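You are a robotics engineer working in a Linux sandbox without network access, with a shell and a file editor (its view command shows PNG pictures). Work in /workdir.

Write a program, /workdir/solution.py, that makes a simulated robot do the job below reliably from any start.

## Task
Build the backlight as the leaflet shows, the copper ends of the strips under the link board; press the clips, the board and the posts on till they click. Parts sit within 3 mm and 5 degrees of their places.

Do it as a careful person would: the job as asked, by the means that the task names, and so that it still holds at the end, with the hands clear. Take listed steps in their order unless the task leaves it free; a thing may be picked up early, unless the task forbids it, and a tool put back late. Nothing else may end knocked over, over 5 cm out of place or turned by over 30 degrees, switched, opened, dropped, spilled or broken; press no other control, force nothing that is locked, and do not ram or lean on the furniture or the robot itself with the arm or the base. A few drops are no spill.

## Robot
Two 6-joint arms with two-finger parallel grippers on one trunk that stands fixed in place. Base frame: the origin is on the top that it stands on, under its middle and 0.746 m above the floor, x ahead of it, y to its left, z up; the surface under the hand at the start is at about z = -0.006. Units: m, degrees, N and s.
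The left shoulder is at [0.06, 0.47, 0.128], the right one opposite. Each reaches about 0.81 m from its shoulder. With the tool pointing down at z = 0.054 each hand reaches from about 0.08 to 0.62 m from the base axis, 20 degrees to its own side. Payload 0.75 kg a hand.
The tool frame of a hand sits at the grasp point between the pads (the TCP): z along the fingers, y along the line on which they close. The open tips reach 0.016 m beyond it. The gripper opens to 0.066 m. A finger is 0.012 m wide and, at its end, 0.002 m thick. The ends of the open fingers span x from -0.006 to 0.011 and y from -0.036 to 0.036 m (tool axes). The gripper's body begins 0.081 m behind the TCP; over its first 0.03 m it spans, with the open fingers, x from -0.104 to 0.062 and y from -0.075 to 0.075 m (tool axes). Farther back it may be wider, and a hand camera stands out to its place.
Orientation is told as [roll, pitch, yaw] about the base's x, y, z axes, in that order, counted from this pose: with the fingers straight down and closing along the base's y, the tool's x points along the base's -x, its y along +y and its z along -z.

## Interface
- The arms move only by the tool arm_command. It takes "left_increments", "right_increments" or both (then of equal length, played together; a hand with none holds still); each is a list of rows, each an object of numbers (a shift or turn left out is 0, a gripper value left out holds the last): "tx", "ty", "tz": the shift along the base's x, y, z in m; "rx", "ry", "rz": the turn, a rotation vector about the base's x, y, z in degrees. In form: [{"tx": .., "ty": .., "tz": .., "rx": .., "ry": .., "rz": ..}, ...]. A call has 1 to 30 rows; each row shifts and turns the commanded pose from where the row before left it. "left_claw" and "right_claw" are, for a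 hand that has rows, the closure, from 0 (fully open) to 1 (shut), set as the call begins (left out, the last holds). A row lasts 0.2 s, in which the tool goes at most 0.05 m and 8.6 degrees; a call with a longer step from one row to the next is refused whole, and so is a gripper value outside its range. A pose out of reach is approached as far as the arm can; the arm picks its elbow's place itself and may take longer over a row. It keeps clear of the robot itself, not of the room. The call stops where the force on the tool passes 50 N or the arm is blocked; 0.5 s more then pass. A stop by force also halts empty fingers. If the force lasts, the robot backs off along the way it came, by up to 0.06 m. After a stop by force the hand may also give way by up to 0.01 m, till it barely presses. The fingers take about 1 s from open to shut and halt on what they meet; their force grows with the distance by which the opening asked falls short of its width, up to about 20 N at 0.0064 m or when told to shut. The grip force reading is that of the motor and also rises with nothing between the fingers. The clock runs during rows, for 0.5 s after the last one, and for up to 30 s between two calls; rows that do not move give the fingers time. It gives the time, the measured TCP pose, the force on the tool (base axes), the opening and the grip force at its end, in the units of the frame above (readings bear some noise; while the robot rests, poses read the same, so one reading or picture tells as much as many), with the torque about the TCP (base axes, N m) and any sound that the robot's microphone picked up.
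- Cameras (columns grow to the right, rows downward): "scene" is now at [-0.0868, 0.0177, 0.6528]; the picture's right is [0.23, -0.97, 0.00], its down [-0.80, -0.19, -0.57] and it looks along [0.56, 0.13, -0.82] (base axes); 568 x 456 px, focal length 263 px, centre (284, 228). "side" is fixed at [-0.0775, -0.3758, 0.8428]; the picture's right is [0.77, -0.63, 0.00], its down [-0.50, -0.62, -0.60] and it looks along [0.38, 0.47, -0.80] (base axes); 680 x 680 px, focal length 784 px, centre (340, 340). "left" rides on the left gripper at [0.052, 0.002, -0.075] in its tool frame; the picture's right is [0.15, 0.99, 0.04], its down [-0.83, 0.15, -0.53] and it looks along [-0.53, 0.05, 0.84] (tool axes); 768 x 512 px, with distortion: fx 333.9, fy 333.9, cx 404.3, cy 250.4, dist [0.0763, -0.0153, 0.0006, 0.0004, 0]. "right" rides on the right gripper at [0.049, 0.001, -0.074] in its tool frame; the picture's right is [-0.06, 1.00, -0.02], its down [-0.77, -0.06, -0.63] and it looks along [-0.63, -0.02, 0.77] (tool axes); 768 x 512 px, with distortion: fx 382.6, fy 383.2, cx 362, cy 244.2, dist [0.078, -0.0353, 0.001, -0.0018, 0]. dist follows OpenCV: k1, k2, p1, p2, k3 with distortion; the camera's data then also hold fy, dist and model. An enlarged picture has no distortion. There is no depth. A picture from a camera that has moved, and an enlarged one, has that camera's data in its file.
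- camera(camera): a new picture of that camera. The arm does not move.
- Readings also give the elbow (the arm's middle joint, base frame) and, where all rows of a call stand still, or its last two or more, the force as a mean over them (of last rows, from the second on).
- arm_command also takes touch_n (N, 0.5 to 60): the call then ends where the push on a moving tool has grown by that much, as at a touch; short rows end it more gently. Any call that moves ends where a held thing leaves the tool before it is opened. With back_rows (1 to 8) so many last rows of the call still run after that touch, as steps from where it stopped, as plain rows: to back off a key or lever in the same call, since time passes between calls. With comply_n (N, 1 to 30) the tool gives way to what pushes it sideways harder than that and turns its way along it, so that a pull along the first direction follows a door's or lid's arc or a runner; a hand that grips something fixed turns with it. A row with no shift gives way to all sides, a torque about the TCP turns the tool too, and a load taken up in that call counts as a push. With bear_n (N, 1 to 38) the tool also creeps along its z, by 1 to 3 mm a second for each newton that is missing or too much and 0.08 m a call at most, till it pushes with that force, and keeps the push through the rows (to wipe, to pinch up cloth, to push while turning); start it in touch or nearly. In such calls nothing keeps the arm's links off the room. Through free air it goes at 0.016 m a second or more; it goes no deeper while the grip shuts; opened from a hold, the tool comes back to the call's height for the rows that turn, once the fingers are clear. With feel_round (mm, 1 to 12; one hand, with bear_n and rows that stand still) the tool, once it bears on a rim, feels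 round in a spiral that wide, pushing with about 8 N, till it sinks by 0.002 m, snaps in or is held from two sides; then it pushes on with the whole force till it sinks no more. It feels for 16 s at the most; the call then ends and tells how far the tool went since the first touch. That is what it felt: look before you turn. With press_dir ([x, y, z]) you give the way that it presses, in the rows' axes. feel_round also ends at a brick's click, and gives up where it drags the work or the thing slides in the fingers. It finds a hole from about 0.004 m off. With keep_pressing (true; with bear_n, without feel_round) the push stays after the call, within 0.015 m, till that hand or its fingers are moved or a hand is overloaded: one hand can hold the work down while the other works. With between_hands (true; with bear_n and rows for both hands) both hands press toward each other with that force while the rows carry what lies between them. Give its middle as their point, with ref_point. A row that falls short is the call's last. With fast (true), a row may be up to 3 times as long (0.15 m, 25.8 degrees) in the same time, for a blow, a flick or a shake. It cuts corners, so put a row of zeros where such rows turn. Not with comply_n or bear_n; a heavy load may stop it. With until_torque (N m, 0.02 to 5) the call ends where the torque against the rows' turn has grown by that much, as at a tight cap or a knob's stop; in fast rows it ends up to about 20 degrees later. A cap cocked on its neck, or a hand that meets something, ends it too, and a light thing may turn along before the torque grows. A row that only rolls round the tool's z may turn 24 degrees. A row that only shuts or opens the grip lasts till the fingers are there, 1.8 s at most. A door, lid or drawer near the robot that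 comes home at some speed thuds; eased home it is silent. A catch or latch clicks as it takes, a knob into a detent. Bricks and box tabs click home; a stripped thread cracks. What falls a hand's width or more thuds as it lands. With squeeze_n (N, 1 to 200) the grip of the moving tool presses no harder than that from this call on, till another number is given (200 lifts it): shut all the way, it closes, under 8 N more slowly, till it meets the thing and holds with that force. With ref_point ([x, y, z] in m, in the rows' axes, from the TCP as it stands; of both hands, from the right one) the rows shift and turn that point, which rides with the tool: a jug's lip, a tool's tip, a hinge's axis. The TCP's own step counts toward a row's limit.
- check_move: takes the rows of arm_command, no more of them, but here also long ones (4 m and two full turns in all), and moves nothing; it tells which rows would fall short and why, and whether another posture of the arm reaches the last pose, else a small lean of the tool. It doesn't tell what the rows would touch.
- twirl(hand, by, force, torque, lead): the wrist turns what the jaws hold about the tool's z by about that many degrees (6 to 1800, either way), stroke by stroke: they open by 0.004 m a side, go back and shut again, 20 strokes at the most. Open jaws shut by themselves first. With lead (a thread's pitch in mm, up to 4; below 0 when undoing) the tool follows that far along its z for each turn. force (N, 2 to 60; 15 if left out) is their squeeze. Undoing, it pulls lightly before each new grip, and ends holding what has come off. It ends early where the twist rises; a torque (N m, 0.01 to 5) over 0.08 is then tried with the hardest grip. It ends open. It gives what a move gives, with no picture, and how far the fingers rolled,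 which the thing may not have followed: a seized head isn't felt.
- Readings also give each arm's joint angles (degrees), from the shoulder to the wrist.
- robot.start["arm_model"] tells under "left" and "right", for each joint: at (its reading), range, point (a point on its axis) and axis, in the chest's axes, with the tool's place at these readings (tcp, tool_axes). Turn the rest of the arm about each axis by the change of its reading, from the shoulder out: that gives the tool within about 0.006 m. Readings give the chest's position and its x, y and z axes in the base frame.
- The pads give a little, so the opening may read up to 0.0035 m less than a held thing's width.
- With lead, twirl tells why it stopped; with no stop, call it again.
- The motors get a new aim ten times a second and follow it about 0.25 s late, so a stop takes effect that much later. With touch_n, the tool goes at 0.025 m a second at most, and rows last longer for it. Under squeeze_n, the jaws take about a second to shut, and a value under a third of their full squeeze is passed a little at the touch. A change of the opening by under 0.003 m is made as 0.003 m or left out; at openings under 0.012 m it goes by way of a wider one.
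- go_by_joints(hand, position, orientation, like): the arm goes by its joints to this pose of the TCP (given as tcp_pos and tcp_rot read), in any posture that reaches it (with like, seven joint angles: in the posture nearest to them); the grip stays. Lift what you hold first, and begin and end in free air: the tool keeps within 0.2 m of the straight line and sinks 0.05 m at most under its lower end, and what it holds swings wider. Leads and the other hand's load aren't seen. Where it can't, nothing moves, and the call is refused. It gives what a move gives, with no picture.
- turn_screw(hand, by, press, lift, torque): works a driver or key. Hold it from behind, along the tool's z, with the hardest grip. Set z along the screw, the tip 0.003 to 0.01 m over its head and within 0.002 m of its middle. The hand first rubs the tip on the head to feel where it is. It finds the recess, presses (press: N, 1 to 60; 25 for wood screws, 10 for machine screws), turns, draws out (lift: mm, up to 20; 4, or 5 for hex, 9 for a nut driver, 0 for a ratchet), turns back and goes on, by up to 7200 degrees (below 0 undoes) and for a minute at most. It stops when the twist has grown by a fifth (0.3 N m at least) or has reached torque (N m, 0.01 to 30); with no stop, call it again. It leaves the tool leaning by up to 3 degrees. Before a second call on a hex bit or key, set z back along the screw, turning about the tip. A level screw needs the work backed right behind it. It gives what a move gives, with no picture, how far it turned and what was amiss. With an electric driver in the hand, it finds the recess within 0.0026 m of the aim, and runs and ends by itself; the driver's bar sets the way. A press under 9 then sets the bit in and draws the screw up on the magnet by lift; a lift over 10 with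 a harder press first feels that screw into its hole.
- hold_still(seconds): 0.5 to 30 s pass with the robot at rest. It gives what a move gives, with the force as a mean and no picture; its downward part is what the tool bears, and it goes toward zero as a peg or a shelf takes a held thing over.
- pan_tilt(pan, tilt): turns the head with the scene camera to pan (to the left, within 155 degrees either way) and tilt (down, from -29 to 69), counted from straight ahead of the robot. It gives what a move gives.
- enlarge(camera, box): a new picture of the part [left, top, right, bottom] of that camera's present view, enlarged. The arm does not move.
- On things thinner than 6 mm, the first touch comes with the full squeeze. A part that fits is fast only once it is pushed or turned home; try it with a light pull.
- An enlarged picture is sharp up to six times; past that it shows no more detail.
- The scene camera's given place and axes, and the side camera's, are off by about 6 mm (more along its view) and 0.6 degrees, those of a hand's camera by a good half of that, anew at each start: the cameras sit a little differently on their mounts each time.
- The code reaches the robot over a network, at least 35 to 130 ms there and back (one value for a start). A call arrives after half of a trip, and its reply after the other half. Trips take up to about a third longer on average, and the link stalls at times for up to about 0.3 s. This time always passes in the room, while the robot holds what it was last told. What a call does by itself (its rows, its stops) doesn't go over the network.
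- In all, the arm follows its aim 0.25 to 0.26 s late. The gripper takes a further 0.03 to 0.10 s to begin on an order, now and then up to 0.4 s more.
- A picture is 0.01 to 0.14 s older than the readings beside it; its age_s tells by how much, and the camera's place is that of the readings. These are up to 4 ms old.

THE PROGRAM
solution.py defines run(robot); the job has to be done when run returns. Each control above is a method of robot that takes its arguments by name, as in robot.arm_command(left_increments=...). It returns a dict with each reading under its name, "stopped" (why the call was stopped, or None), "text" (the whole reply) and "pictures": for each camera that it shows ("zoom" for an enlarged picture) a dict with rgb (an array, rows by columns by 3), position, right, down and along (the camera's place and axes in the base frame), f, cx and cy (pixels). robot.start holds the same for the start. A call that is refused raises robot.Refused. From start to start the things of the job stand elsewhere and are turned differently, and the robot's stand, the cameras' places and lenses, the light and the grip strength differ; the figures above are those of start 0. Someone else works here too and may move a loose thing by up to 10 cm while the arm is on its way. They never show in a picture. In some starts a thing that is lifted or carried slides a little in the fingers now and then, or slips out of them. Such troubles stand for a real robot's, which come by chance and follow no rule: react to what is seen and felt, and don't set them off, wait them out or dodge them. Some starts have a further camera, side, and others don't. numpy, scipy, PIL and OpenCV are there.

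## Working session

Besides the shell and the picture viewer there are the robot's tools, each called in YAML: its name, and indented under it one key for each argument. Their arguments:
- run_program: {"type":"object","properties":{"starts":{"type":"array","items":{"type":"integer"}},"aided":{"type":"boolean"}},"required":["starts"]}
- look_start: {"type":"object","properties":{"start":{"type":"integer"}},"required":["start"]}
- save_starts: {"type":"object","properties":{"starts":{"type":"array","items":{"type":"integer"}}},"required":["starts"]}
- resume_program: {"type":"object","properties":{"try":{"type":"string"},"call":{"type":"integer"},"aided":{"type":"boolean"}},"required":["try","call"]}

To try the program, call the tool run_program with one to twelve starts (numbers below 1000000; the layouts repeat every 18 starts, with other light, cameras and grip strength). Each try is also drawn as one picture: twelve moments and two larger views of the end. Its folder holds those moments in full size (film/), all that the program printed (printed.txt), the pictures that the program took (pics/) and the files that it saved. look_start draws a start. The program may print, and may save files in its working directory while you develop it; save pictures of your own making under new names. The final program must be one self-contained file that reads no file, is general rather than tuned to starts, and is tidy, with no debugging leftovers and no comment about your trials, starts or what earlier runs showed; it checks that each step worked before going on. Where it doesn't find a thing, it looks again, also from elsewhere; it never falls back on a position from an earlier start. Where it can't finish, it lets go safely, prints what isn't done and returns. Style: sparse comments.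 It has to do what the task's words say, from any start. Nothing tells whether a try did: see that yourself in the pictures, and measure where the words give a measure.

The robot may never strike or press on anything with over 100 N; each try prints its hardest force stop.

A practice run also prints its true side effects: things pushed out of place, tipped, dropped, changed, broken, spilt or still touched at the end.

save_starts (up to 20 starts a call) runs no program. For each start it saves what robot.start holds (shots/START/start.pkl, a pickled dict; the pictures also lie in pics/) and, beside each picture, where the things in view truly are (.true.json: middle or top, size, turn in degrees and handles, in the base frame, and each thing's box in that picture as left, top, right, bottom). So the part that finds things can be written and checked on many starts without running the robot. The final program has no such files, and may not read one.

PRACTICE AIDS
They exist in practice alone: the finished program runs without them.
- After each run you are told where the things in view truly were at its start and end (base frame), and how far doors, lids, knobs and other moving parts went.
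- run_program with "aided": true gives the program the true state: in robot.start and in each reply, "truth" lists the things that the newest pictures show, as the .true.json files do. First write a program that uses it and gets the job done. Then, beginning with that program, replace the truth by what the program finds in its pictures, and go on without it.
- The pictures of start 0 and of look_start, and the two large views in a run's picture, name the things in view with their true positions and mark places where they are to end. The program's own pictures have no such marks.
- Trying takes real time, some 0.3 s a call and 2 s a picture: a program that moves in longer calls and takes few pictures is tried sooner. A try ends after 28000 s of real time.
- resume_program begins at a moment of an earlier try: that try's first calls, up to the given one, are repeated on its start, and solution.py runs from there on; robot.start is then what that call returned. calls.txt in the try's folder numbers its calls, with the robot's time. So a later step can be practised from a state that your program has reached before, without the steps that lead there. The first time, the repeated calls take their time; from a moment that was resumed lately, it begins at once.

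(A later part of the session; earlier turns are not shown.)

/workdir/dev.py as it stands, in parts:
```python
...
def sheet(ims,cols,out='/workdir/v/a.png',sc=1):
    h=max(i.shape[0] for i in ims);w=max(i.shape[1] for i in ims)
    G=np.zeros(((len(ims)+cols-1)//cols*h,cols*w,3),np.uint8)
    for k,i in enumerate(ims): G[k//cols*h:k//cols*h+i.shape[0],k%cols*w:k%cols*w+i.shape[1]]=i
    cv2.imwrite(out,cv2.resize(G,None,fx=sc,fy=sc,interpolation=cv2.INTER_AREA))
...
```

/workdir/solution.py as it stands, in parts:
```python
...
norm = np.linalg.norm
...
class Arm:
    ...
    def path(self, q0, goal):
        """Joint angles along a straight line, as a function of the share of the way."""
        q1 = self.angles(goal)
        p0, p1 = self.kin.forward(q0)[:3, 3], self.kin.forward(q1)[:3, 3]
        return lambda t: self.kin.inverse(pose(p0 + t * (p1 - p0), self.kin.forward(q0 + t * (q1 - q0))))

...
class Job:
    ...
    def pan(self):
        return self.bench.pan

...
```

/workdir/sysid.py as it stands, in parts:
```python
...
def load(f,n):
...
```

run_program:
  starts: [1012,2347,5028,9631,31418,77787,123457,250022,400011,555562,777774,987647]

```text
start 1012: the program ran to its end; ended at 1369 s after 785 calls; force stops 0; side effects: none; picture: runs/020_start1012/film.png
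truly, at the start (base frame, m): backlight pan middle [0.299, 0.13, 0.009], turned -5.0 degrees; backlight strip middle [0.34, 0.46, 0.014], turned -174.0 degrees; backlight strip middle [0.328, 0.413, 0.014], turned 180.0 degrees; backlight strip middle [0.324, 0.36, 0.014], turned 175.0 degrees; black strip clip middle [0.302, -0.056, 0.003], turned -110.0 degrees; black strip clip middle [0.291, -0.172, 0.007], turned 116.0 degrees; black strip clip middle [0.215, -0.188, 0.007], turned -80.0 degrees; black strip clip middle [0.309, -0.129, 0.007], turned -47.0 degrees; black strip clip middle [0.327, -0.153, 0.007], turned -73.0 degrees; black strip clip middle [0.197, -0.235, 0.007], turned 144.0 degrees; white diffuser post middle [0.258, -0.153, 0.006], turned 178.0 degrees; white diffuser post middle [0.255, -0.049, 0.002], turned -58.0 degrees; white diffuser post middle [0.359, -0.187, 0.013], turned 112.0 degrees; white diffuser post middle [0.205, -0.085, 0.007], turned -13.0 degrees; white diffuser post middle [0.424, -0.185, 0.006], turned 1.0 degrees; green link board middle [0.31, -0.229, 0.011], turned 91.0 degrees
truly, at the end (base frame, m): backlight pan middle [0.299, 0.131, 0.009], turned -5.0 degrees; backlight strip middle [0.294, 0.064, 0.014], turned -5.0 degrees; backlight strip middle [0.307, 0.197, 0.014], turned -6.0 degrees; backlight strip middle [0.301, 0.131, 0.014], turned -6.0 degrees; black strip clip middle [0.238, 0.136, 0.018], turned -25.0 degrees; black strip clip middle [0.379, 0.123, 0.018], turned 35.0 degrees; black strip clip middle [0.244, 0.203, 0.018], turned 80.0 degrees; black strip clip middle [0.386, 0.19, 0.018], turned -8.0 degrees; black strip clip middle [0.232, 0.07, 0.018], turned 161.0 degrees; black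 strip clip middle [0.373, 0.056, 0.018], turned 48.0 degrees; white diffuser post middle [0.322, 0.162, 0.017], turned 163.0 degrees; white diffuser post middle [0.241, 0.17, 0.017], turned -34.0 degrees; white diffuser post middle [0.356, 0.092, 0.017], turned 78.0 degrees; white diffuser post middle [0.275, 0.099, 0.017], turned 12.0 degrees; white diffuser post middle [0.403, 0.154, 0.017], turned -19.0 degrees; green link board middle [0.167, 0.143, 0.023], turned 175.0 degrees

start 2347: the program ran to its end; ended at 1710 s after 965 calls; force stops 0; side effects: none; picture: runs/020_start2347/film.png
truly, at the start (base frame, m): backlight pan middle [0.311, 0.089, 0.009], turned 176.0 degrees; backlight strip middle [0.332, 0.416, 0.014], turned -11.0 degrees; backlight strip middle [0.342, 0.375, 0.014], turned -10.0 degrees; backlight strip middle [0.314, 0.301, 0.014], turned 173.0 degrees; black strip clip middle [0.355, -0.185, 0.007], turned 138.0 degrees; black strip clip middle [0.264, -0.208, 0.007], turned -49.0 degrees; black strip clip middle [0.294, -0.092, 0.003], turned 29.0 degrees; black strip clip middle [0.26, -0.095, 0.003], turned -65.0 degrees; black strip clip middle [0.361, -0.127, 0.007], turned -41.0 degrees; black strip clip middle [0.319, -0.25, 0.007], turned 52.0 degrees; white diffuser post middle [0.356, -0.24, 0.006], turned -54.0 degrees; white diffuser post middle [0.385, -0.156, 0.014], turned 117.0 degrees; white diffuser post middle [0.265, -0.247, 0.006], turned -158.0 degrees; white diffuser post middle [0.23, -0.297, 0.002], turned -111.0 degrees; white diffuser post middle [0.411, -0.127, 0.006], turned -31.0 degrees; green link board middle [0.421, -0.251, 0.008], turned 115.0 degrees
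truly, at the end (base frame, m): backlight pan middle [0.31, 0.089, 0.009], turned 176.0 degrees; backlight strip middle [0.313, 0.158, 0.014], turned 176.0 degrees; backlight strip middle [0.304, 0.019, 0.014], turned 176.0 degrees; backlight strip middle [0.309, 0.089, 0.014], turned 176.0 degrees; black strip clip middle [0.221, 0.025, 0.019], turned 2.0 degrees; black strip clip middle [0.374, 0.085, 0.019], turned -40.0 degrees; black strip clip middle [0.226, 0.094, 0.019], turned 118.0 degrees; black strip clip middle [0.378, 0.155, 0.019], turned -102.0 degrees; black strip clip middle [0.23, 0.164, 0.019], turned -30.0 degrees; black strip clip middle [0.369, 0.015, 0.019], turned -39.0 degrees; white diffuser post middle [0.287, 0.055, 0.017], turned 24.0 degrees; white diffuser post middle [0.202, 0.061, 0.017], turned -159.0 degrees; white diffuser post middle [0.371, 0.05, 0.017], turned -178.0 degrees; white diffuser post middle [0.334, 0.122, 0.017], turned -148.0 degrees; white diffuser post middle [0.249, 0.128, 0.017], turned 51.0 degrees; green link board middle [0.447, 0.08, 0.023], turned -4.0 degrees

start 5028: the program ran to its end; ended at 1757 s after 1037 calls; force stops 0; side effects: none; picture: runs/020_start5028/film.png
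truly, at the start (base frame, m): backlight pan middle [0.311, 0.097, 0.011], turned -85.0 degrees; backlight strip middle [0.343, 0.457, 0.018], turned -174.0 degrees; backlight strip middle [0.325, 0.41, 0.018], turned -175.0 degrees; backlight strip middle [0.322, 0.356, 0.018], turned 177.0 degrees; black strip clip middle [0.299, -0.194, 0.01], turned -56.0 degrees; black strip clip middle [0.43, -0.314, 0.01], turned 3.0 degrees; black strip clip middle [0.275, -0.097, 0.01], turned 120.0 degrees; black strip clip middle [0.219, -0.109, 0.006], turned -54.0 degrees; black strip clip middle [0.259, -0.225, 0.01], turned 68.0 degrees; black strip clip middle [0.294, -0.279, 0.01], turned 63.0 degrees; white diffuser post middle [0.346, -0.31, 0.009], turned -119.0 degrees; white diffuser post middle [0.336, -0.217, 0.009], turned -176.0 degrees; white diffuser post middle [0.368, -0.201, 0.009], turned 26.0 degrees; white diffuser post middle [0.479, -0.233, 0.005], turned -82.0 degrees; white diffuser post middle [0.331, -0.181, 0.009], turned -122.0 degrees; green link board middle [0.425, -0.222, 0.014], turned 171.0 degrees
truly, at the end (base frame, m): backlight pan middle [0.31, 0.098, 0.011], turned -85.0 degrees; backlight strip middle [0.249, 0.091, 0.016], turned -85.0 degrees; backlight strip middle [0.31, 0.097, 0.016], turned -85.0 degrees; backlight strip middle [0.371, 0.102, 0.016], turned -85.0 degrees; black strip clip middle [0.366, 0.159, 0.02], turned -6.0 degrees; black strip clip middle [0.377, 0.03, 0.02], turned 146.0 degrees; black strip clip middle [0.305, 0.153, 0.02], turned 123.0 degrees; black strip clip middle [0.244, 0.148, 0.02], turned -6.0 degrees; black strip clip middle [0.317, 0.024, 0.02], turned -17.0 degrees; black strip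 clip middle [0.256, 0.019, 0.02], turned -83.0 degrees; white diffuser post middle [0.336, 0.156, 0.019], turned -49.0 degrees; white diffuser post middle [0.285, 0.04, 0.019], turned 173.0 degrees; white diffuser post middle [0.278, 0.114, 0.019], turned 87.0 degrees; white diffuser post middle [0.342, 0.082, 0.019], turned -96.0 degrees; white diffuser post middle [0.349, 0.009, 0.019], turned 73.0 degrees; green link board middle [0.3, 0.218, 0.024], turned 95.0 degrees

start 9631: the program ran to its end; ended at 1626 s after 902 calls; force stops 0; side effects: none; picture: runs/020_start9631/film.png
truly, at the start (base frame, m): backlight pan middle [0.292, 0.069, 0.006], turned -96.0 degrees; backlight strip middle [0.335, 0.392, 0.011], turned 175.0 degrees; backlight strip middle [0.333, 0.341, 0.011], turned 179.0 degrees; backlight strip middle [0.363, 0.297, 0.011], turned -178.0 degrees; black strip clip middle [0.178, -0.193, 0.004], turned 51.0 degrees; black strip clip middle [0.201, -0.329, 0.004], turned -77.0 degrees; black strip clip middle [0.257, -0.275, 0.004], turned -58.0 degrees; black strip clip middle [0.181, -0.308, 0.004], turned 140.0 degrees; black strip clip middle [0.273, -0.25, 0.004], turned 166.0 degrees; black strip clip middle [0.158, -0.324, 0.004], turned -113.0 degrees; white diffuser post middle [0.198, -0.244, 0.004], turned -77.0 degrees; white diffuser post middle [0.222, -0.184, 0.004], turned -90.0 degrees; white diffuser post middle [0.251, -0.312, 0.004], turned 175.0 degrees; white diffuser post middle [0.281, -0.365, 0.0], turned -64.0 degrees; white diffuser post middle [0.406, -0.33, 0.0], turned -78.0 degrees; green link board middle [0.246, -0.146, 0.001], turned -94.0 degrees
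truly, at the end (base frame, m): backlight pan middle [0.292, 0.069, 0.006], turned -96.0 degrees; backlight strip middle [0.359, 0.06, 0.011], turned -96.0 degrees; backlight strip middle [0.292, 0.067, 0.011], turned -96.0 degrees; backlight strip middle [0.225, 0.074, 0.011], turned -96.0 degrees; black strip clip middle [0.217, -0.006, 0.016], turned -90.0 degrees; black strip clip middle [0.298, 0.13, 0.016], turned -53.0 degrees; black strip clip middle [0.365, 0.124, 0.016], turned -17.0 degrees; black strip clip middle [0.351, -0.019, 0.016], turned -32.0 degrees; black strip clip middle [0.284, -0.012, 0.016], turned 68.0 degrees; black strip clip middle [0.231, 0.137, 0.016], turned -28.0 degrees; white diffuser post middle [0.331, 0.127, 0.014], turned 137.0 degrees; white diffuser post middle [0.252, 0.011, 0.014], turned -54.0 degrees; white diffuser post middle [0.315, -0.036, 0.014], turned -44.0 degrees; white diffuser post middle [0.323, 0.046, 0.014], turned -152.0 degrees; white diffuser post middle [0.26, 0.093, 0.014], turned -62.0 degrees; green link board middle [0.305, 0.202, 0.02], turned 84.0 degrees

start 31418: the program ran to its end; ended at 1418 s after 779 calls; force stops 0; side effects: none; picture: runs/020_start31418/film.png
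truly, at the start (base frame, m): backlight pan middle [0.31, 0.085, 0.004], turned -94.0 degrees; backlight strip middle [0.395, 0.43, 0.01], turned 165.0 degrees; backlight strip middle [0.376, 0.377, 0.01], turned 169.0 degrees; backlight strip middle [0.39, 0.324, 0.01], turned 177.0 degrees; black strip clip middle [0.265, -0.194, 0.002], turned -5.0 degrees; black strip clip middle [0.252, -0.17, 0.002], turned 49.0 degrees; black strip clip middle [0.356, -0.171, 0.002], turned 82.0 degrees; black strip clip middle [0.332, -0.206, 0.002], turned -167.0 degrees; black strip clip middle [0.217, -0.235, 0.002], turned 113.0 degrees; black strip clip middle [0.302, -0.221, 0.002], turned 174.0 degrees; white diffuser post middle [0.238, -0.107, -0.002], turned -20.0 degrees; white diffuser post middle [0.318, -0.145, 0.002], turned -82.0 degrees; white diffuser post middle [0.228, -0.279, 0.002], turned -112.0 degrees; white diffuser post middle [0.441, -0.16, 0.002], turned 82.0 degrees; white diffuser post middle [0.463, -0.125, -0.002], turned -41.0 degrees; green link board middle [0.328, -0.265, 0.006], turned 73.0 degrees
truly, at the end (base frame, m): backlight pan middle [0.309, 0.084, 0.004], turned -94.0 degrees; backlight strip middle [0.308, 0.083, 0.009], turned -94.0 degrees; backlight strip middle [0.242, 0.086, 0.009], turned -94.0 degrees; backlight strip middle [0.375, 0.077, 0.009], turned -94.0 degrees; black strip clip middle [0.246, 0.15, 0.014], turned 153.0 degrees; black strip clip middle [0.38, 0.14, 0.014], turned 16.0 degrees; black strip clip middle [0.37, -0.002, 0.014], turned -13.0 degrees; black strip clip middle [0.237, 0.008, 0.014], turned 53.0 degrees; black strip clip middle [0.313, 0.145, 0.014], turned -162.0 degrees; black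 strip clip middle [0.303, 0.003, 0.014], turned 79.0 degrees; white diffuser post middle [0.347, 0.143, 0.012], turned 146.0 degrees; white diffuser post middle [0.271, 0.026, 0.012], turned -45.0 degrees; white diffuser post middle [0.335, -0.019, 0.012], turned 42.0 degrees; white diffuser post middle [0.277, 0.107, 0.012], turned -33.0 degrees; white diffuser post middle [0.341, 0.062, 0.012], turned -92.0 degrees; green link board middle [0.318, 0.216, 0.018], turned 86.0 degrees

start 77787: the program ran to its end; ended at 1430 s after 831 calls; force stops 0; side effects: none; picture: runs/020_start77787/film.png
truly, at the start (base frame, m): backlight pan middle [0.349, 0.131, 0.009], turned -81.0 degrees; backlight strip middle [0.318, 0.472, 0.015], turned -174.0 degrees; backlight strip middle [0.34, 0.426, 0.015], turned -172.0 degrees; backlight strip middle [0.339, 0.363, 0.015], turned -179.0 degrees; black strip clip middle [0.315, -0.135, 0.007], turned 179.0 degrees; black strip clip middle [0.363, -0.224, 0.007], turned -151.0 degrees; black strip clip middle [0.3, -0.242, 0.007], turned 77.0 degrees; black strip clip middle [0.367, -0.146, 0.007], turned 7.0 degrees; black strip clip middle [0.343, -0.166, 0.007], turned 135.0 degrees; black strip clip middle [0.261, -0.081, 0.003], turned -142.0 degrees; white diffuser post middle [0.39, -0.196, 0.007], turned 107.0 degrees; white diffuser post middle [0.418, -0.171, 0.014], turned -147.0 degrees; white diffuser post middle [0.289, -0.155, 0.007], turned 5.0 degrees; white diffuser post middle [0.354, -0.286, 0.007], turned -29.0 degrees; white diffuser post middle [0.289, -0.217, 0.007], turned -59.0 degrees; green link board middle [0.397, -0.248, 0.012], turned 104.0 degrees
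truly, at the end (base frame, m): backlight pan middle [0.349, 0.131, 0.009], turned -81.0 degrees; backlight strip middle [0.349, 0.13, 0.015], turned -81.0 degrees; backlight strip middle [0.419, 0.14, 0.015], turned -81.0 degrees; backlight strip middle [0.281, 0.118, 0.015], turned -81.0 degrees; black strip clip middle [0.294, 0.037, 0.02], turned 99.0 degrees; black strip clip middle [0.34, 0.194, 0.02], turned -50.0 degrees; black strip clip middle [0.362, 0.048, 0.02], turned -64.0 degrees; black strip clip middle [0.271, 0.183, 0.02], turned 170.0 degrees; black strip clip middle [0.408, 0.205, 0.02], turned -150.0 degrees; black strip clip middle [0.431, 0.058, 0.02], turned -87.0 degrees; white diffuser post middle [0.325, 0.063, 0.018], turned -158.0 degrees; white diffuser post middle [0.374, 0.199, 0.018], turned -111.0 degrees; white diffuser post middle [0.312, 0.147, 0.018], turned 74.0 degrees; white diffuser post middle [0.4, 0.032, 0.018], turned -93.0 degrees; white diffuser post middle [0.387, 0.116, 0.018], turned -56.0 degrees; green link board middle [0.328, 0.267, 0.024], turned 99.0 degrees

start 123457: the program ran to its end; ended at 1315 s after 788 calls; force stops 0; side effects: none; picture: runs/020_start123457/film.png
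truly, at the start (base frame, m): backlight pan middle [0.295, 0.108, 0.002], turned -93.0 degrees; backlight strip middle [0.319, 0.427, 0.008], turned -7.0 degrees; backlight strip middle [0.32, 0.39, 0.008], turned -8.0 degrees; backlight strip middle [0.323, 0.352, 0.008], turned 174.0 degrees; black strip clip middle [0.242, -0.084, 0.001], turned 39.0 degrees; black strip clip middle [0.238, -0.19, 0.001], turned 140.0 degrees; black strip clip middle [0.307, -0.241, 0.001], turned 100.0 degrees; black strip clip middle [0.371, -0.281, 0.001], turned -145.0 degrees; black strip clip middle [0.223, -0.247, 0.001], turned 123.0 degrees; black strip clip middle [0.287, -0.218, 0.001], turned -78.0 degrees; white diffuser post middle [0.321, -0.213, 0.001], turned 16.0 degrees; white diffuser post middle [0.259, -0.242, 0.001], turned -72.0 degrees; white diffuser post middle [0.313, -0.115, 0.001], turned 33.0 degrees; white diffuser post middle [0.281, -0.137, 0.001], turned 122.0 degrees; white diffuser post middle [0.224, -0.12, 0.001], turned -39.0 degrees; green link board middle [0.366, -0.188, 0.005], turned -172.0 degrees
truly, at the end (base frame, m): backlight pan middle [0.294, 0.109, 0.002], turned -92.0 degrees; backlight strip middle [0.232, 0.109, 0.007], turned -92.0 degrees; backlight strip middle [0.355, 0.105, 0.007], turned -92.0 degrees; backlight strip middle [0.294, 0.108, 0.007], turned -92.0 degrees; black strip clip middle [0.235, 0.167, 0.011], turned -72.0 degrees; black strip clip middle [0.358, 0.162, 0.011], turned -178.0 degrees; black strip clip middle [0.23, 0.037, 0.011], turned -37.0 degrees; black strip clip middle [0.296, 0.165, 0.011], turned -74.0 degrees; black strip clip middle [0.291, 0.034, 0.011], turned -16.0 degrees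; black strip clip middle [0.352, 0.032, 0.011], turned -172.0 degrees; white diffuser post middle [0.327, 0.163, 0.01], turned -22.0 degrees; white diffuser post middle [0.324, 0.089, 0.01], turned -100.0 degrees; white diffuser post middle [0.321, 0.015, 0.01], turned 46.0 degrees; white diffuser post middle [0.261, 0.054, 0.01], turned 162.0 degrees; white diffuser post middle [0.264, 0.129, 0.01], turned 137.0 degrees; green link board middle [0.299, 0.23, 0.015], turned 87.0 degrees

start 250022: the program ran to its end; ended at 1561 s after 918 calls; force stops 0; side effects: none; picture: runs/020_start250022/film.png
truly, at the start (base frame, m): backlight pan middle [0.312, 0.112, 0.01], turned 2.0 degrees; backlight strip middle [0.31, 0.503, 0.016], turned 179.0 degrees; backlight strip middle [0.352, 0.433, 0.016], turned 175.0 degrees; backlight strip middle [0.351, 0.387, 0.016], turned 0.0 degrees; black strip clip middle [0.228, -0.198, 0.009], turned 89.0 degrees; black strip clip middle [0.251, -0.158, 0.009], turned 65.0 degrees; black strip clip middle [0.24, -0.051, 0.005], turned 48.0 degrees; black strip clip middle [0.35, -0.101, 0.009], turned 139.0 degrees; black strip clip middle [0.328, -0.138, 0.009], turned -176.0 degrees; black strip clip middle [0.268, -0.112, 0.009], turned 162.0 degrees; white diffuser post middle [0.305, -0.197, 0.008], turned -180.0 degrees; white diffuser post middle [0.386, -0.131, 0.015], turned -7.0 degrees; white diffuser post middle [0.385, -0.195, 0.015], turned 112.0 degrees; white diffuser post middle [0.428, -0.203, 0.008], turned -70.0 degrees; white diffuser post middle [0.455, -0.094, 0.008], turned -62.0 degrees; green link board middle [0.341, -0.243, 0.01], turned -96.0 degrees
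truly, at the end (base frame, m): backlight pan middle [0.312, 0.112, 0.01], turned 2.0 degrees; backlight strip middle [0.312, 0.173, 0.015], turned 2.0 degrees; backlight strip middle [0.314, 0.112, 0.015], turned 2.0 degrees; backlight strip middle [0.315, 0.05, 0.015], turned 2.0 degrees; black strip clip middle [0.255, 0.11, 0.019], turned -76.0 degrees; black strip clip middle [0.257, 0.049, 0.019], turned -68.0 degrees; black strip clip middle [0.388, 0.052, 0.019], turned 53.0 degrees; black strip clip middle [0.385, 0.176, 0.019], turned 60.0 degrees; black strip clip middle [0.386, 0.114, 0.019], turned -160.0 degrees; black strip clip middle [0.254, 0.172, 0.019], turned 121.0 degrees; white diffuser post middle [0.255, 0.141, 0.018], turned 26.0 degrees; white diffuser post middle [0.404, 0.145, 0.018], turned -100.0 degrees; white diffuser post middle [0.368, 0.083, 0.018], turned 112.0 degrees; white diffuser post middle [0.329, 0.143, 0.018], turned 162.0 degrees; white diffuser post middle [0.294, 0.08, 0.018], turned -134.0 degrees; green link board middle [0.19, 0.109, 0.023], turned -178.0 degrees

start 400011: the program ran to its end; ended at 1441 s after 882 calls; force stops 0; side effects: none; picture: runs/020_start400011/film.png
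truly, at the start (base frame, m): backlight pan middle [0.322, 0.121, 0.004], turned -90.0 degrees; backlight strip middle [0.334, 0.462, 0.008], turned -168.0 degrees; backlight strip middle [0.331, 0.409, 0.008], turned -176.0 degrees; backlight strip middle [0.361, 0.362, 0.008], turned 180.0 degrees; black strip clip middle [0.283, -0.125, 0.002], turned 19.0 degrees; black strip clip middle [0.243, -0.108, 0.002], turned 173.0 degrees; black strip clip middle [0.334, -0.164, 0.002], turned -118.0 degrees; black strip clip middle [0.238, -0.148, 0.002], turned 157.0 degrees; black strip clip middle [0.311, -0.107, 0.002], turned 35.0 degrees; black strip clip middle [0.218, -0.073, -0.002], turned 81.0 degrees; white diffuser post middle [0.367, -0.128, 0.009], turned -164.0 degrees; white diffuser post middle [0.289, -0.154, 0.002], turned -99.0 degrees; white diffuser post middle [0.349, -0.192, 0.009], turned -65.0 degrees; white diffuser post middle [0.206, -0.199, -0.003], turned -155.0 degrees; white diffuser post middle [0.335, -0.291, -0.003], turned -59.0 degrees; green link board middle [0.353, -0.232, 0.006], turned 81.0 degrees
truly, at the end (base frame, m): backlight pan middle [0.32, 0.124, 0.004], turned -91.0 degrees; backlight strip middle [0.32, 0.122, 0.009], turned -90.0 degrees; backlight strip middle [0.386, 0.121, 0.009], turned -91.0 degrees; backlight strip middle [0.253, 0.122, 0.009], turned -91.0 degrees; black strip clip middle [0.253, 0.185, 0.013], turned -177.0 degrees; black strip clip middle [0.319, 0.043, 0.013], turned 80.0 degrees; black strip clip middle [0.252, 0.043, 0.013], turned 63.0 degrees; black strip clip middle [0.32, 0.185, 0.013], turned -115.0 degrees; black strip clip middle [0.387, 0.184, 0.013], turned 77.0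 degrees; black strip clip middle [0.386, 0.042, 0.013], turned 71.0 degrees; white diffuser post middle [0.353, 0.103, 0.012], turned 162.0 degrees; white diffuser post middle [0.285, 0.063, 0.012], turned 170.0 degrees; white diffuser post middle [0.352, 0.022, 0.012], turned -160.0 degrees; white diffuser post middle [0.354, 0.184, 0.012], turned -22.0 degrees; white diffuser post middle [0.286, 0.144, 0.012], turned -121.0 degrees; green link board middle [0.321, 0.255, 0.018], turned 89.0 degrees

start 555562: the program ran to its end; ended at 1501 s after 834 calls; force stops 0; side effects: none; picture: runs/020_start555562/film.png
truly, at the start (base frame, m): backlight pan middle [0.35, 0.153, 0.012], turned -85.0 degrees; backlight strip middle [0.341, 0.505, 0.018], turned 170.0 degrees; backlight strip middle [0.343, 0.44, 0.018], turned 177.0 degrees; backlight strip middle [0.344, 0.388, 0.018], turned 178.0 degrees; black strip clip middle [0.307, -0.065, 0.011], turned -139.0 degrees; black strip clip middle [0.383, -0.088, 0.011], turned -87.0 degrees; black strip clip middle [0.3, -0.183, 0.011], turned 74.0 degrees; black strip clip middle [0.284, -0.206, 0.011], turned -78.0 degrees; black strip clip middle [0.364, -0.119, 0.011], turned 120.0 degrees; black strip clip middle [0.356, -0.15, 0.011], turned 146.0 degrees; white diffuser post middle [0.419, -0.049, 0.017], turned 63.0 degrees; white diffuser post middle [0.39, -0.133, 0.01], turned 112.0 degrees; white diffuser post middle [0.327, -0.092, 0.01], turned 151.0 degrees; white diffuser post middle [0.359, -0.238, 0.01], turned 113.0 degrees; white diffuser post middle [0.431, -0.085, 0.01], turned 148.0 degrees; green link board middle [0.411, -0.216, 0.014], turned 92.0 degrees
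truly, at the end (base frame, m): backlight pan middle [0.348, 0.155, 0.012], turned -84.0 degrees; backlight strip middle [0.413, 0.159, 0.017], turned -84.0 degrees; backlight strip middle [0.348, 0.153, 0.017], turned -84.0 degrees; backlight strip middle [0.284, 0.146, 0.017], turned -84.0 degrees; black strip clip middle [0.279, 0.207, 0.021], turned -73.0 degrees; black strip clip middle [0.407, 0.219, 0.021], turned -51.0 degrees; black strip clip middle [0.343, 0.213, 0.021], turned 170.0 degrees; black strip clip middle [0.42, 0.084, 0.021], turned 97.0 degrees; black strip clip middle [0.356, 0.077, 0.021], turned 35.0 degrees; black strip clip middle [0.292, 0.071, 0.021], turned 32.0 degrees; white diffuser post middle [0.315, 0.171, 0.02], turned -36.0 degrees; white diffuser post middle [0.375, 0.216, 0.02], turned 60.0 degrees; white diffuser post middle [0.39, 0.061, 0.02], turned 77.0 degrees; white diffuser post middle [0.322, 0.094, 0.02], turned -149.0 degrees; white diffuser post middle [0.382, 0.139, 0.02], turned -51.0 degrees; green link board middle [0.336, 0.281, 0.025], turned 96.0 degrees

start 777774: the program ran to its end; ended at 1428 s after 801 calls; force stops 0; side effects: none; picture: runs/020_start777774/film.png
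truly, at the start (base frame, m): backlight pan middle [0.355, 0.043, 0.005], turned -86.0 degrees; backlight strip middle [0.333, 0.37, 0.009], turned -179.0 degrees; backlight strip middle [0.343, 0.313, 0.009], turned 179.0 degrees; backlight strip middle [0.312, 0.272, 0.009], turned -176.0 degrees; black strip clip middle [0.36, -0.201, 0.003], turned 58.0 degrees; black strip clip middle [0.312, -0.203, 0.003], turned 48.0 degrees; black strip clip middle [0.43, -0.334, 0.003], turned -109.0 degrees; black strip clip middle [0.338, -0.295, 0.003], turned -29.0 degrees; black strip clip middle [0.411, -0.307, 0.003], turned 154.0 degrees; black strip clip middle [0.36, -0.381, 0.003], turned 123.0 degrees; white diffuser post middle [0.344, -0.342, 0.003], turned 147.0 degrees; white diffuser post middle [0.425, -0.395, 0.003], turned -57.0 degrees; white diffuser post middle [0.429, -0.272, 0.01], turned -50.0 degrees; white diffuser post middle [0.393, -0.225, 0.003], turned -151.0 degrees; white diffuser post middle [0.516, -0.166, -0.001], turned -34.0 degrees; green link board middle [0.48, -0.297, 0.007], turned -171.0 degrees
truly, at the end (base frame, m): backlight pan middle [0.355, 0.042, 0.005], turned -87.0 degrees; backlight strip middle [0.419, 0.043, 0.01], turned -87.0 degrees; backlight strip middle [0.291, 0.036, 0.01], turned -87.0 degrees; backlight strip middle [0.356, 0.039, 0.01], turned -87.0 degrees; black strip clip middle [0.288, 0.096, 0.014], turned -148.0 degrees; black strip clip middle [0.352, 0.1, 0.014], turned 140.0 degrees; black strip clip middle [0.424, -0.032, 0.014], turned 151.0 degrees; black strip clip middle [0.296, -0.039, 0.014], turned -176.0 degrees; black strip clip middle [0.416, 0.103, 0.014], turned -160.0 degrees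; black strip clip middle [0.36, -0.036, 0.014], turned 36.0 degrees; white diffuser post middle [0.384, 0.102, 0.013], turned 26.0 degrees; white diffuser post middle [0.393, -0.053, 0.013], turned -3.0 degrees; white diffuser post middle [0.327, -0.018, 0.013], turned 149.0 degrees; white diffuser post middle [0.322, 0.059, 0.013], turned 116.0 degrees; white diffuser post middle [0.388, 0.024, 0.013], turned -49.0 degrees; green link board middle [0.348, 0.168, 0.018], turned -87.0 degrees

start 987647: the program ran to its end; ended at 1290 s after 777 calls; force stops 0; side effects: none; picture: runs/020_start987647/film.png
truly, at the start (base frame, m): backlight pan middle [0.254, 0.057, 0.008], turned -94.0 degrees; backlight strip middle [0.319, 0.386, 0.014], turned 178.0 degrees; backlight strip middle [0.317, 0.341, 0.014], turned 179.0 degrees; backlight strip middle [0.316, 0.296, 0.014], turned 178.0 degrees; black strip clip middle [0.166, -0.197, 0.007], turned -7.0 degrees; black strip clip middle [0.199, -0.222, 0.007], turned -156.0 degrees; black strip clip middle [0.214, -0.278, 0.007], turned -105.0 degrees; black strip clip middle [0.257, -0.285, 0.007], turned 46.0 degrees; black strip clip middle [0.162, -0.286, 0.007], turned -98.0 degrees; black strip clip middle [0.172, -0.227, 0.007], turned -175.0 degrees; white diffuser post middle [0.19, -0.136, 0.002], turned 103.0 degrees; white diffuser post middle [0.24, -0.185, 0.006], turned -73.0 degrees; white diffuser post middle [0.289, -0.253, 0.013], turned -31.0 degrees; white diffuser post middle [0.395, -0.222, 0.002], turned 67.0 degrees; white diffuser post middle [0.303, -0.16, 0.006], turned 78.0 degrees; green link board middle [0.269, -0.327, 0.01], turned 85.0 degrees
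truly, at the end (base frame, m): backlight pan middle [0.253, 0.057, 0.008], turned -94.0 degrees; backlight strip middle [0.189, 0.059, 0.013], turned -94.0 degrees; backlight strip middle [0.253, 0.055, 0.013], turned -94.0 degrees; backlight strip middle [0.317, 0.05, 0.013], turned -93.0 degrees; black strip clip middle [0.321, 0.11, 0.018], turned 7.0 degrees; black strip clip middle [0.193, 0.119, 0.018], turned -25.0 degrees; black strip clip middle [0.312, -0.025, 0.018], turned 162.0 degrees; black strip clip middle [0.248, -0.021, 0.018], turned -33.0 degrees; black strip clip middle [0.184, -0.017, 0.018], turned 64.0 degrees; black strip clip middle [0.257, 0.115, 0.018], turned -102.0 degrees; white diffuser post middle [0.223, 0.078, 0.016], turned -16.0 degrees; white diffuser post middle [0.284, 0.035, 0.016], turned -45.0 degrees; white diffuser post middle [0.279, -0.042, 0.016], turned -107.0 degrees; white diffuser post middle [0.289, 0.112, 0.016], turned 41.0 degrees; white diffuser post middle [0.217, 0.001, 0.016], turned -146.0 degrees; green link board middle [0.262, 0.182, 0.022], turned 86.0 degrees
```

```bash
cd /workdir && for d in runs/020_*; do echo "$d printed=$(tr -d ' \n' < $d/printed.txt | cut -c1-120) same=$(cmp -s $d/solution.py solution.py && echo yes)"; done; python3 - <<'EOF'
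import numpy as np,json,glob,cv2,os
# true end state in mm: pan(x,y,z,yaw) | strips(x,y,z,yaw) | clips | posts | board(x,y,z,yaw)
D={1012:"299 131 9 -5|294 64 14 -5 307 197 14 -6 301 131 14 -6|238 136 18 379 123 18 244 203 18 386 190 18 232 70 18 373 56 18|322 162 17 241 170 17 356 92 17 275 99 17 403 154 17|167 143 23 175",
2347:"310 89 9 176|313 158 14 176 304 19 14 176 309 89 14 176|221 25 19 374 85 19 226 94 19 378 155 19 230 164 19 369 15 19|287 55 17 202 61 17 371 50 17 334 122 17 249 128 17|447 80 23 -4",
5028:"310 98 11 -85|249 91 16 -85 310 97 16 -85 371 102 16 -85|366 159 20 377 30 20 305 153 20 244 148 20 317 24 20 256 19 20|336 156 19 285 40 19 278 114 19 342 82 19 349 9 19|300 218 24 95",
9631:"292 69 6 -96|359 60 11 -96 292 67 11 -96 225 74 11 -96|217 -6 16 298 130 16 365 124 16 351 -19 16 284 -12 16 231 137 16|331 127 14 252 11 14 315 -36 14 323 46 14 260 93 14|305 202 20 84",
31418:"309 84 4 -94|308 83 9 -94 242 86 9 -94 375 77 9 -94|246 150 14 380 140 14 370 -2 14 237 8 14 313 145 14 303 3 14|347 143 12 271 26 12 335 -19 12 277 107 12 341 62 12|318 216 18 86",
77787:"349 131 9 -81|349 130 15 -81 419 140 15 -81 281 118 15 -81|294 37 20 340 194 20 362 48 20 271 183 20 408 205 20 431 58 20|325 63 18 374 199 18 312 147 18 400 32 18 387 116 18|328 267 24 99",
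123457:"294 109 2 -92|232 109 7 -92 355 105 7 -92 294 108 7 -92|235 167 11 358 162 11 230 37 11 296 165 11 291 34 11 352 32 11|327 163 10 324 89 10 321 15 10 261 54 10 264 129 10|299 230 15 87",
250022:"312 112 10 2|312 173 15 2 314 112 15 2 315 50 15 2|255 110 19 257 49 19 388 52 19 385 176 19 386 114 19 254 172 19|255 141 18 404 145 18 368 83 18 329 143 18 294 80 18|190 109 23 -178",
400011:"320 124 4 -91|320 122 9 -90 386 121 9 -91 253 122 9 -91|253 185 13 319 43 13 252 43 13 320 185 13 387 184 13 386 42 13|353 103 12 285 63 12 352 22 12 354 184 12 286 144 12|321 255 18 89",
555562:"348 155 12 -84|413 159 17 -84 348 153 17 -84 284 146 17 -84|279 207 21 407 219 21 343 213 21 420 84 21 356 77 21 292 71 21|315 171 20 375 216 20 390 61 20 322 94 20 382 139 20|336 281 25 96",
777774:"355 42 5 -87|419 43 10 -87 291 36 10 -87 356 39 10 -87|288 96 14 352 100 14 424 -32 14 296 -39 14 416 103 14 360 -36 14|384 102 13 393 -53 13 327 -18 13 322 59 13 388 24 13|348 168 18 -87",
987647:"253 57 8 -94|189 59 13 -94 253 55 13 -94 317 50 13 -93|321 110 18 193 119 18 312 -25 18 248 -21 18 184 -17 18 257 115 18|223 78 16 284 35 16 279 -42 16 289 112 16 217 1 16|262 182 22 86"}
W=[[(2,y,5.2) for y in(-66,0,66)],[(x,y,9.4) for x in(-60,80) for y in(-66,0,66)],[(-60,33,8),(-20,-33,8),(20,33,8),(60,-33,8),(100,33,8)],[(-130,0,13.1)]]
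ims=[]
for s,t in D.items():
    P,*G=[np.array(g.split(),float) for g in t.split('|')]
    k=[o for o in json.load(open(f'shots/{s%18}/pics/000_scene.true.json'))['things'] if 'pan' in o['name']][0]['size'][0]/.34
    a=np.radians(P[3]);R=np.array([[np.cos(a),-np.sin(a),0],[np.sin(a),np.cos(a),0],[0,0,1]]);out=[]
    for g,w,n in zip(G,W,(4,3,3,4)):
        p=(g.reshape(-1,n)[:,:3]-P[:3])@R;out.append(np.linalg.norm(np.array(w)[:,None]*k-p,axis=2).min(1).max())
    print(s,'worst mm strip %.1f clip %.1f post %.1f board %.1f'%tuple(out),'deg strip',np.abs((G[0][3::4]-P[3]+180)%360-180).max(),'board',abs((G[3][3]-P[3]+90)%180-90))
    fs=sorted(glob.glob(f'runs/020_start{s}/pics/*_zoom.png'),key=lambda f:int(os.path.basename(f).split('_')[0]))
    if len(fs)>5:
        im=cv2.imread(fs[-5]);im=cv2.resize(im,(400,int(400*im.shape[0]/im.shape[1])),interpolation=cv2.INTER_AREA);cv2.putText(im,str(s),(5,20),0,.6,(0,0,255),2);ims.append(im)
from dev import sheet
sheet(ims,4,out='/workdir/v/final.png')
EOF
```

```text
runs/020_start1012 printed= same=yes
runs/020_start123457 printed= same=yes
runs/020_start2347 printed= same=yes
runs/020_start250022 printed= same=yes
runs/020_start31418 printed= same=yes
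runs/020_start400011 printed= same=yes
runs/020_start5028 printed= same=yes
runs/020_start555562 printed= same=yes
runs/020_start777774 printed= same=yes
runs/020_start77787 printed= same=yes
runs/020_start9631 printed= same=yes
runs/020_start987647 printed= same=yes
1012 worst mm strip 1.2 clip 1.7 post 1.5 board 1.0 deg strip 1.0 board 0.0
2347 worst mm strip 1.2 clip 1.0 post 1.0 board 0.7 deg strip 0.0 board 0.0
5028 worst mm strip 0.9 clip 0.8 post 0.9 board 1.1 deg strip 0.0 board 0.0
9631 worst mm strip 0.5 clip 1.2 post 1.1 board 1.3 deg strip 0.0 board 0.0
31418 worst mm strip 1.4 clip 0.9 post 0.7 board 0.8 deg strip 0.0 board 0.0
77787 worst mm strip 1.2 clip 1.5 post 1.1 board 1.3 deg strip 0.0 board 0.0
123457 worst mm strip 0.9 clip 1.0 post 1.0 board 1.1 deg strip 0.0 board 1.0
250022 worst mm strip 1.1 clip 1.3 post 1.3 board 1.5 deg strip 0.0 board 0.0
400011 worst mm strip 1.2 clip 1.6 post 1.3 board 1.6 deg strip 1.0 board 0.0
555562 worst mm strip 1.2 clip 1.5 post 1.3 board 1.3 deg strip 0.0 board 0.0
777774 worst mm strip 1.4 clip 1.1 post 1.0 board 0.5 deg strip 0.0 board 0.0
987647 worst mm strip 0.6 clip 1.4 post 0.9 board 1.6 deg strip 1.0 board 0.0
```

View /workdir/v/final.png

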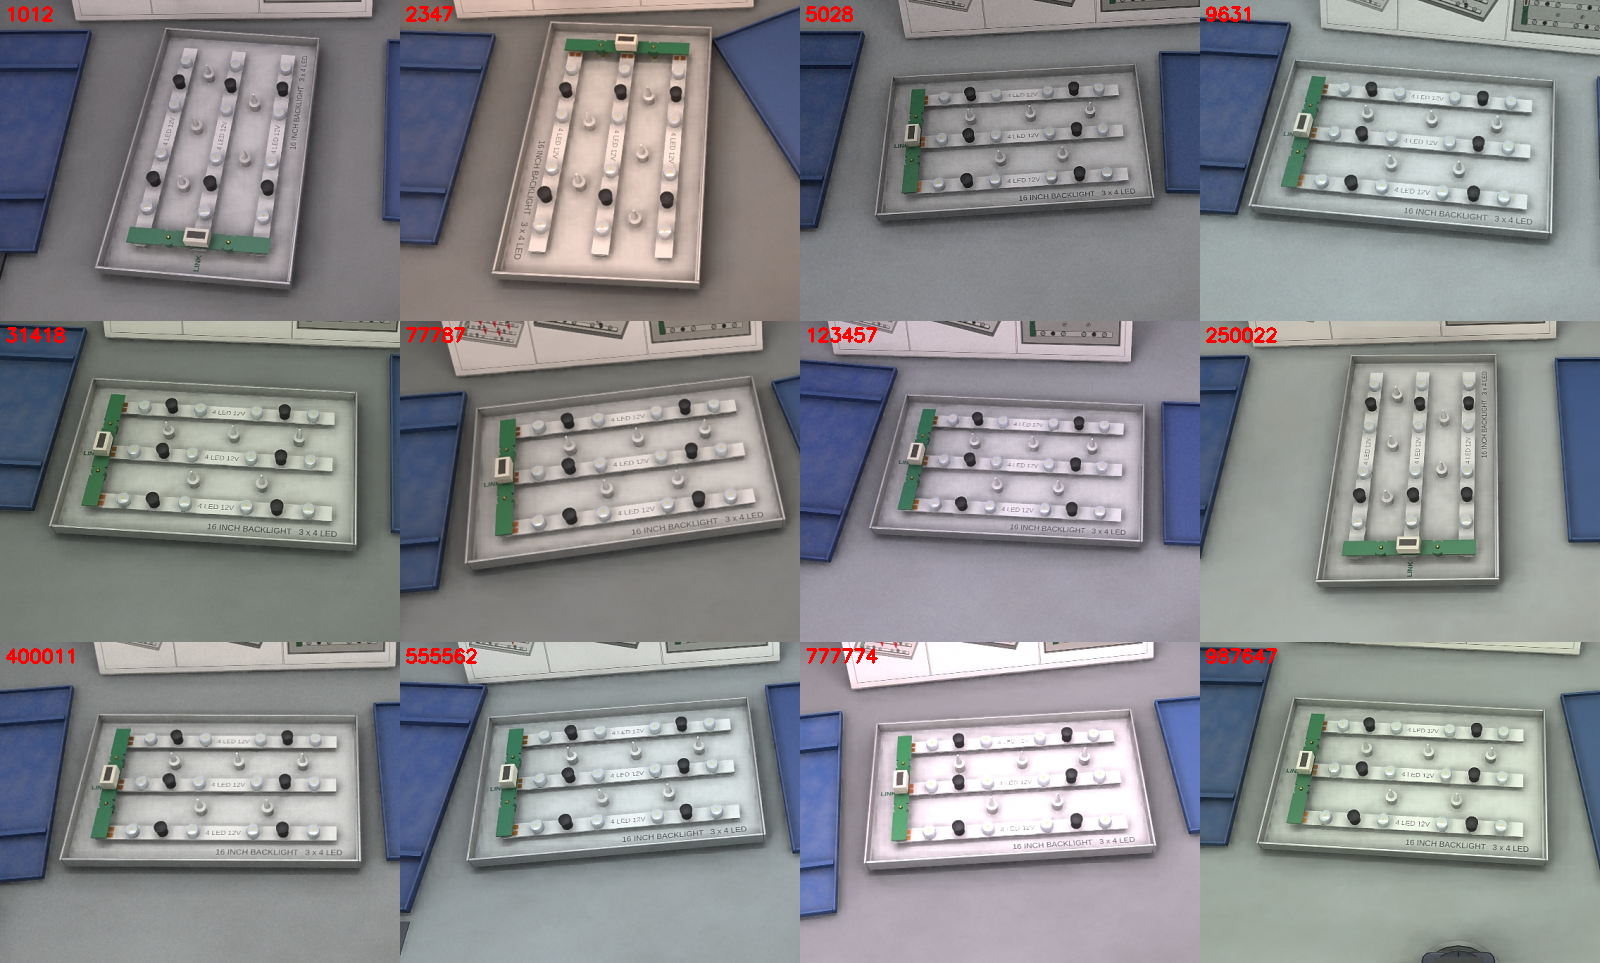

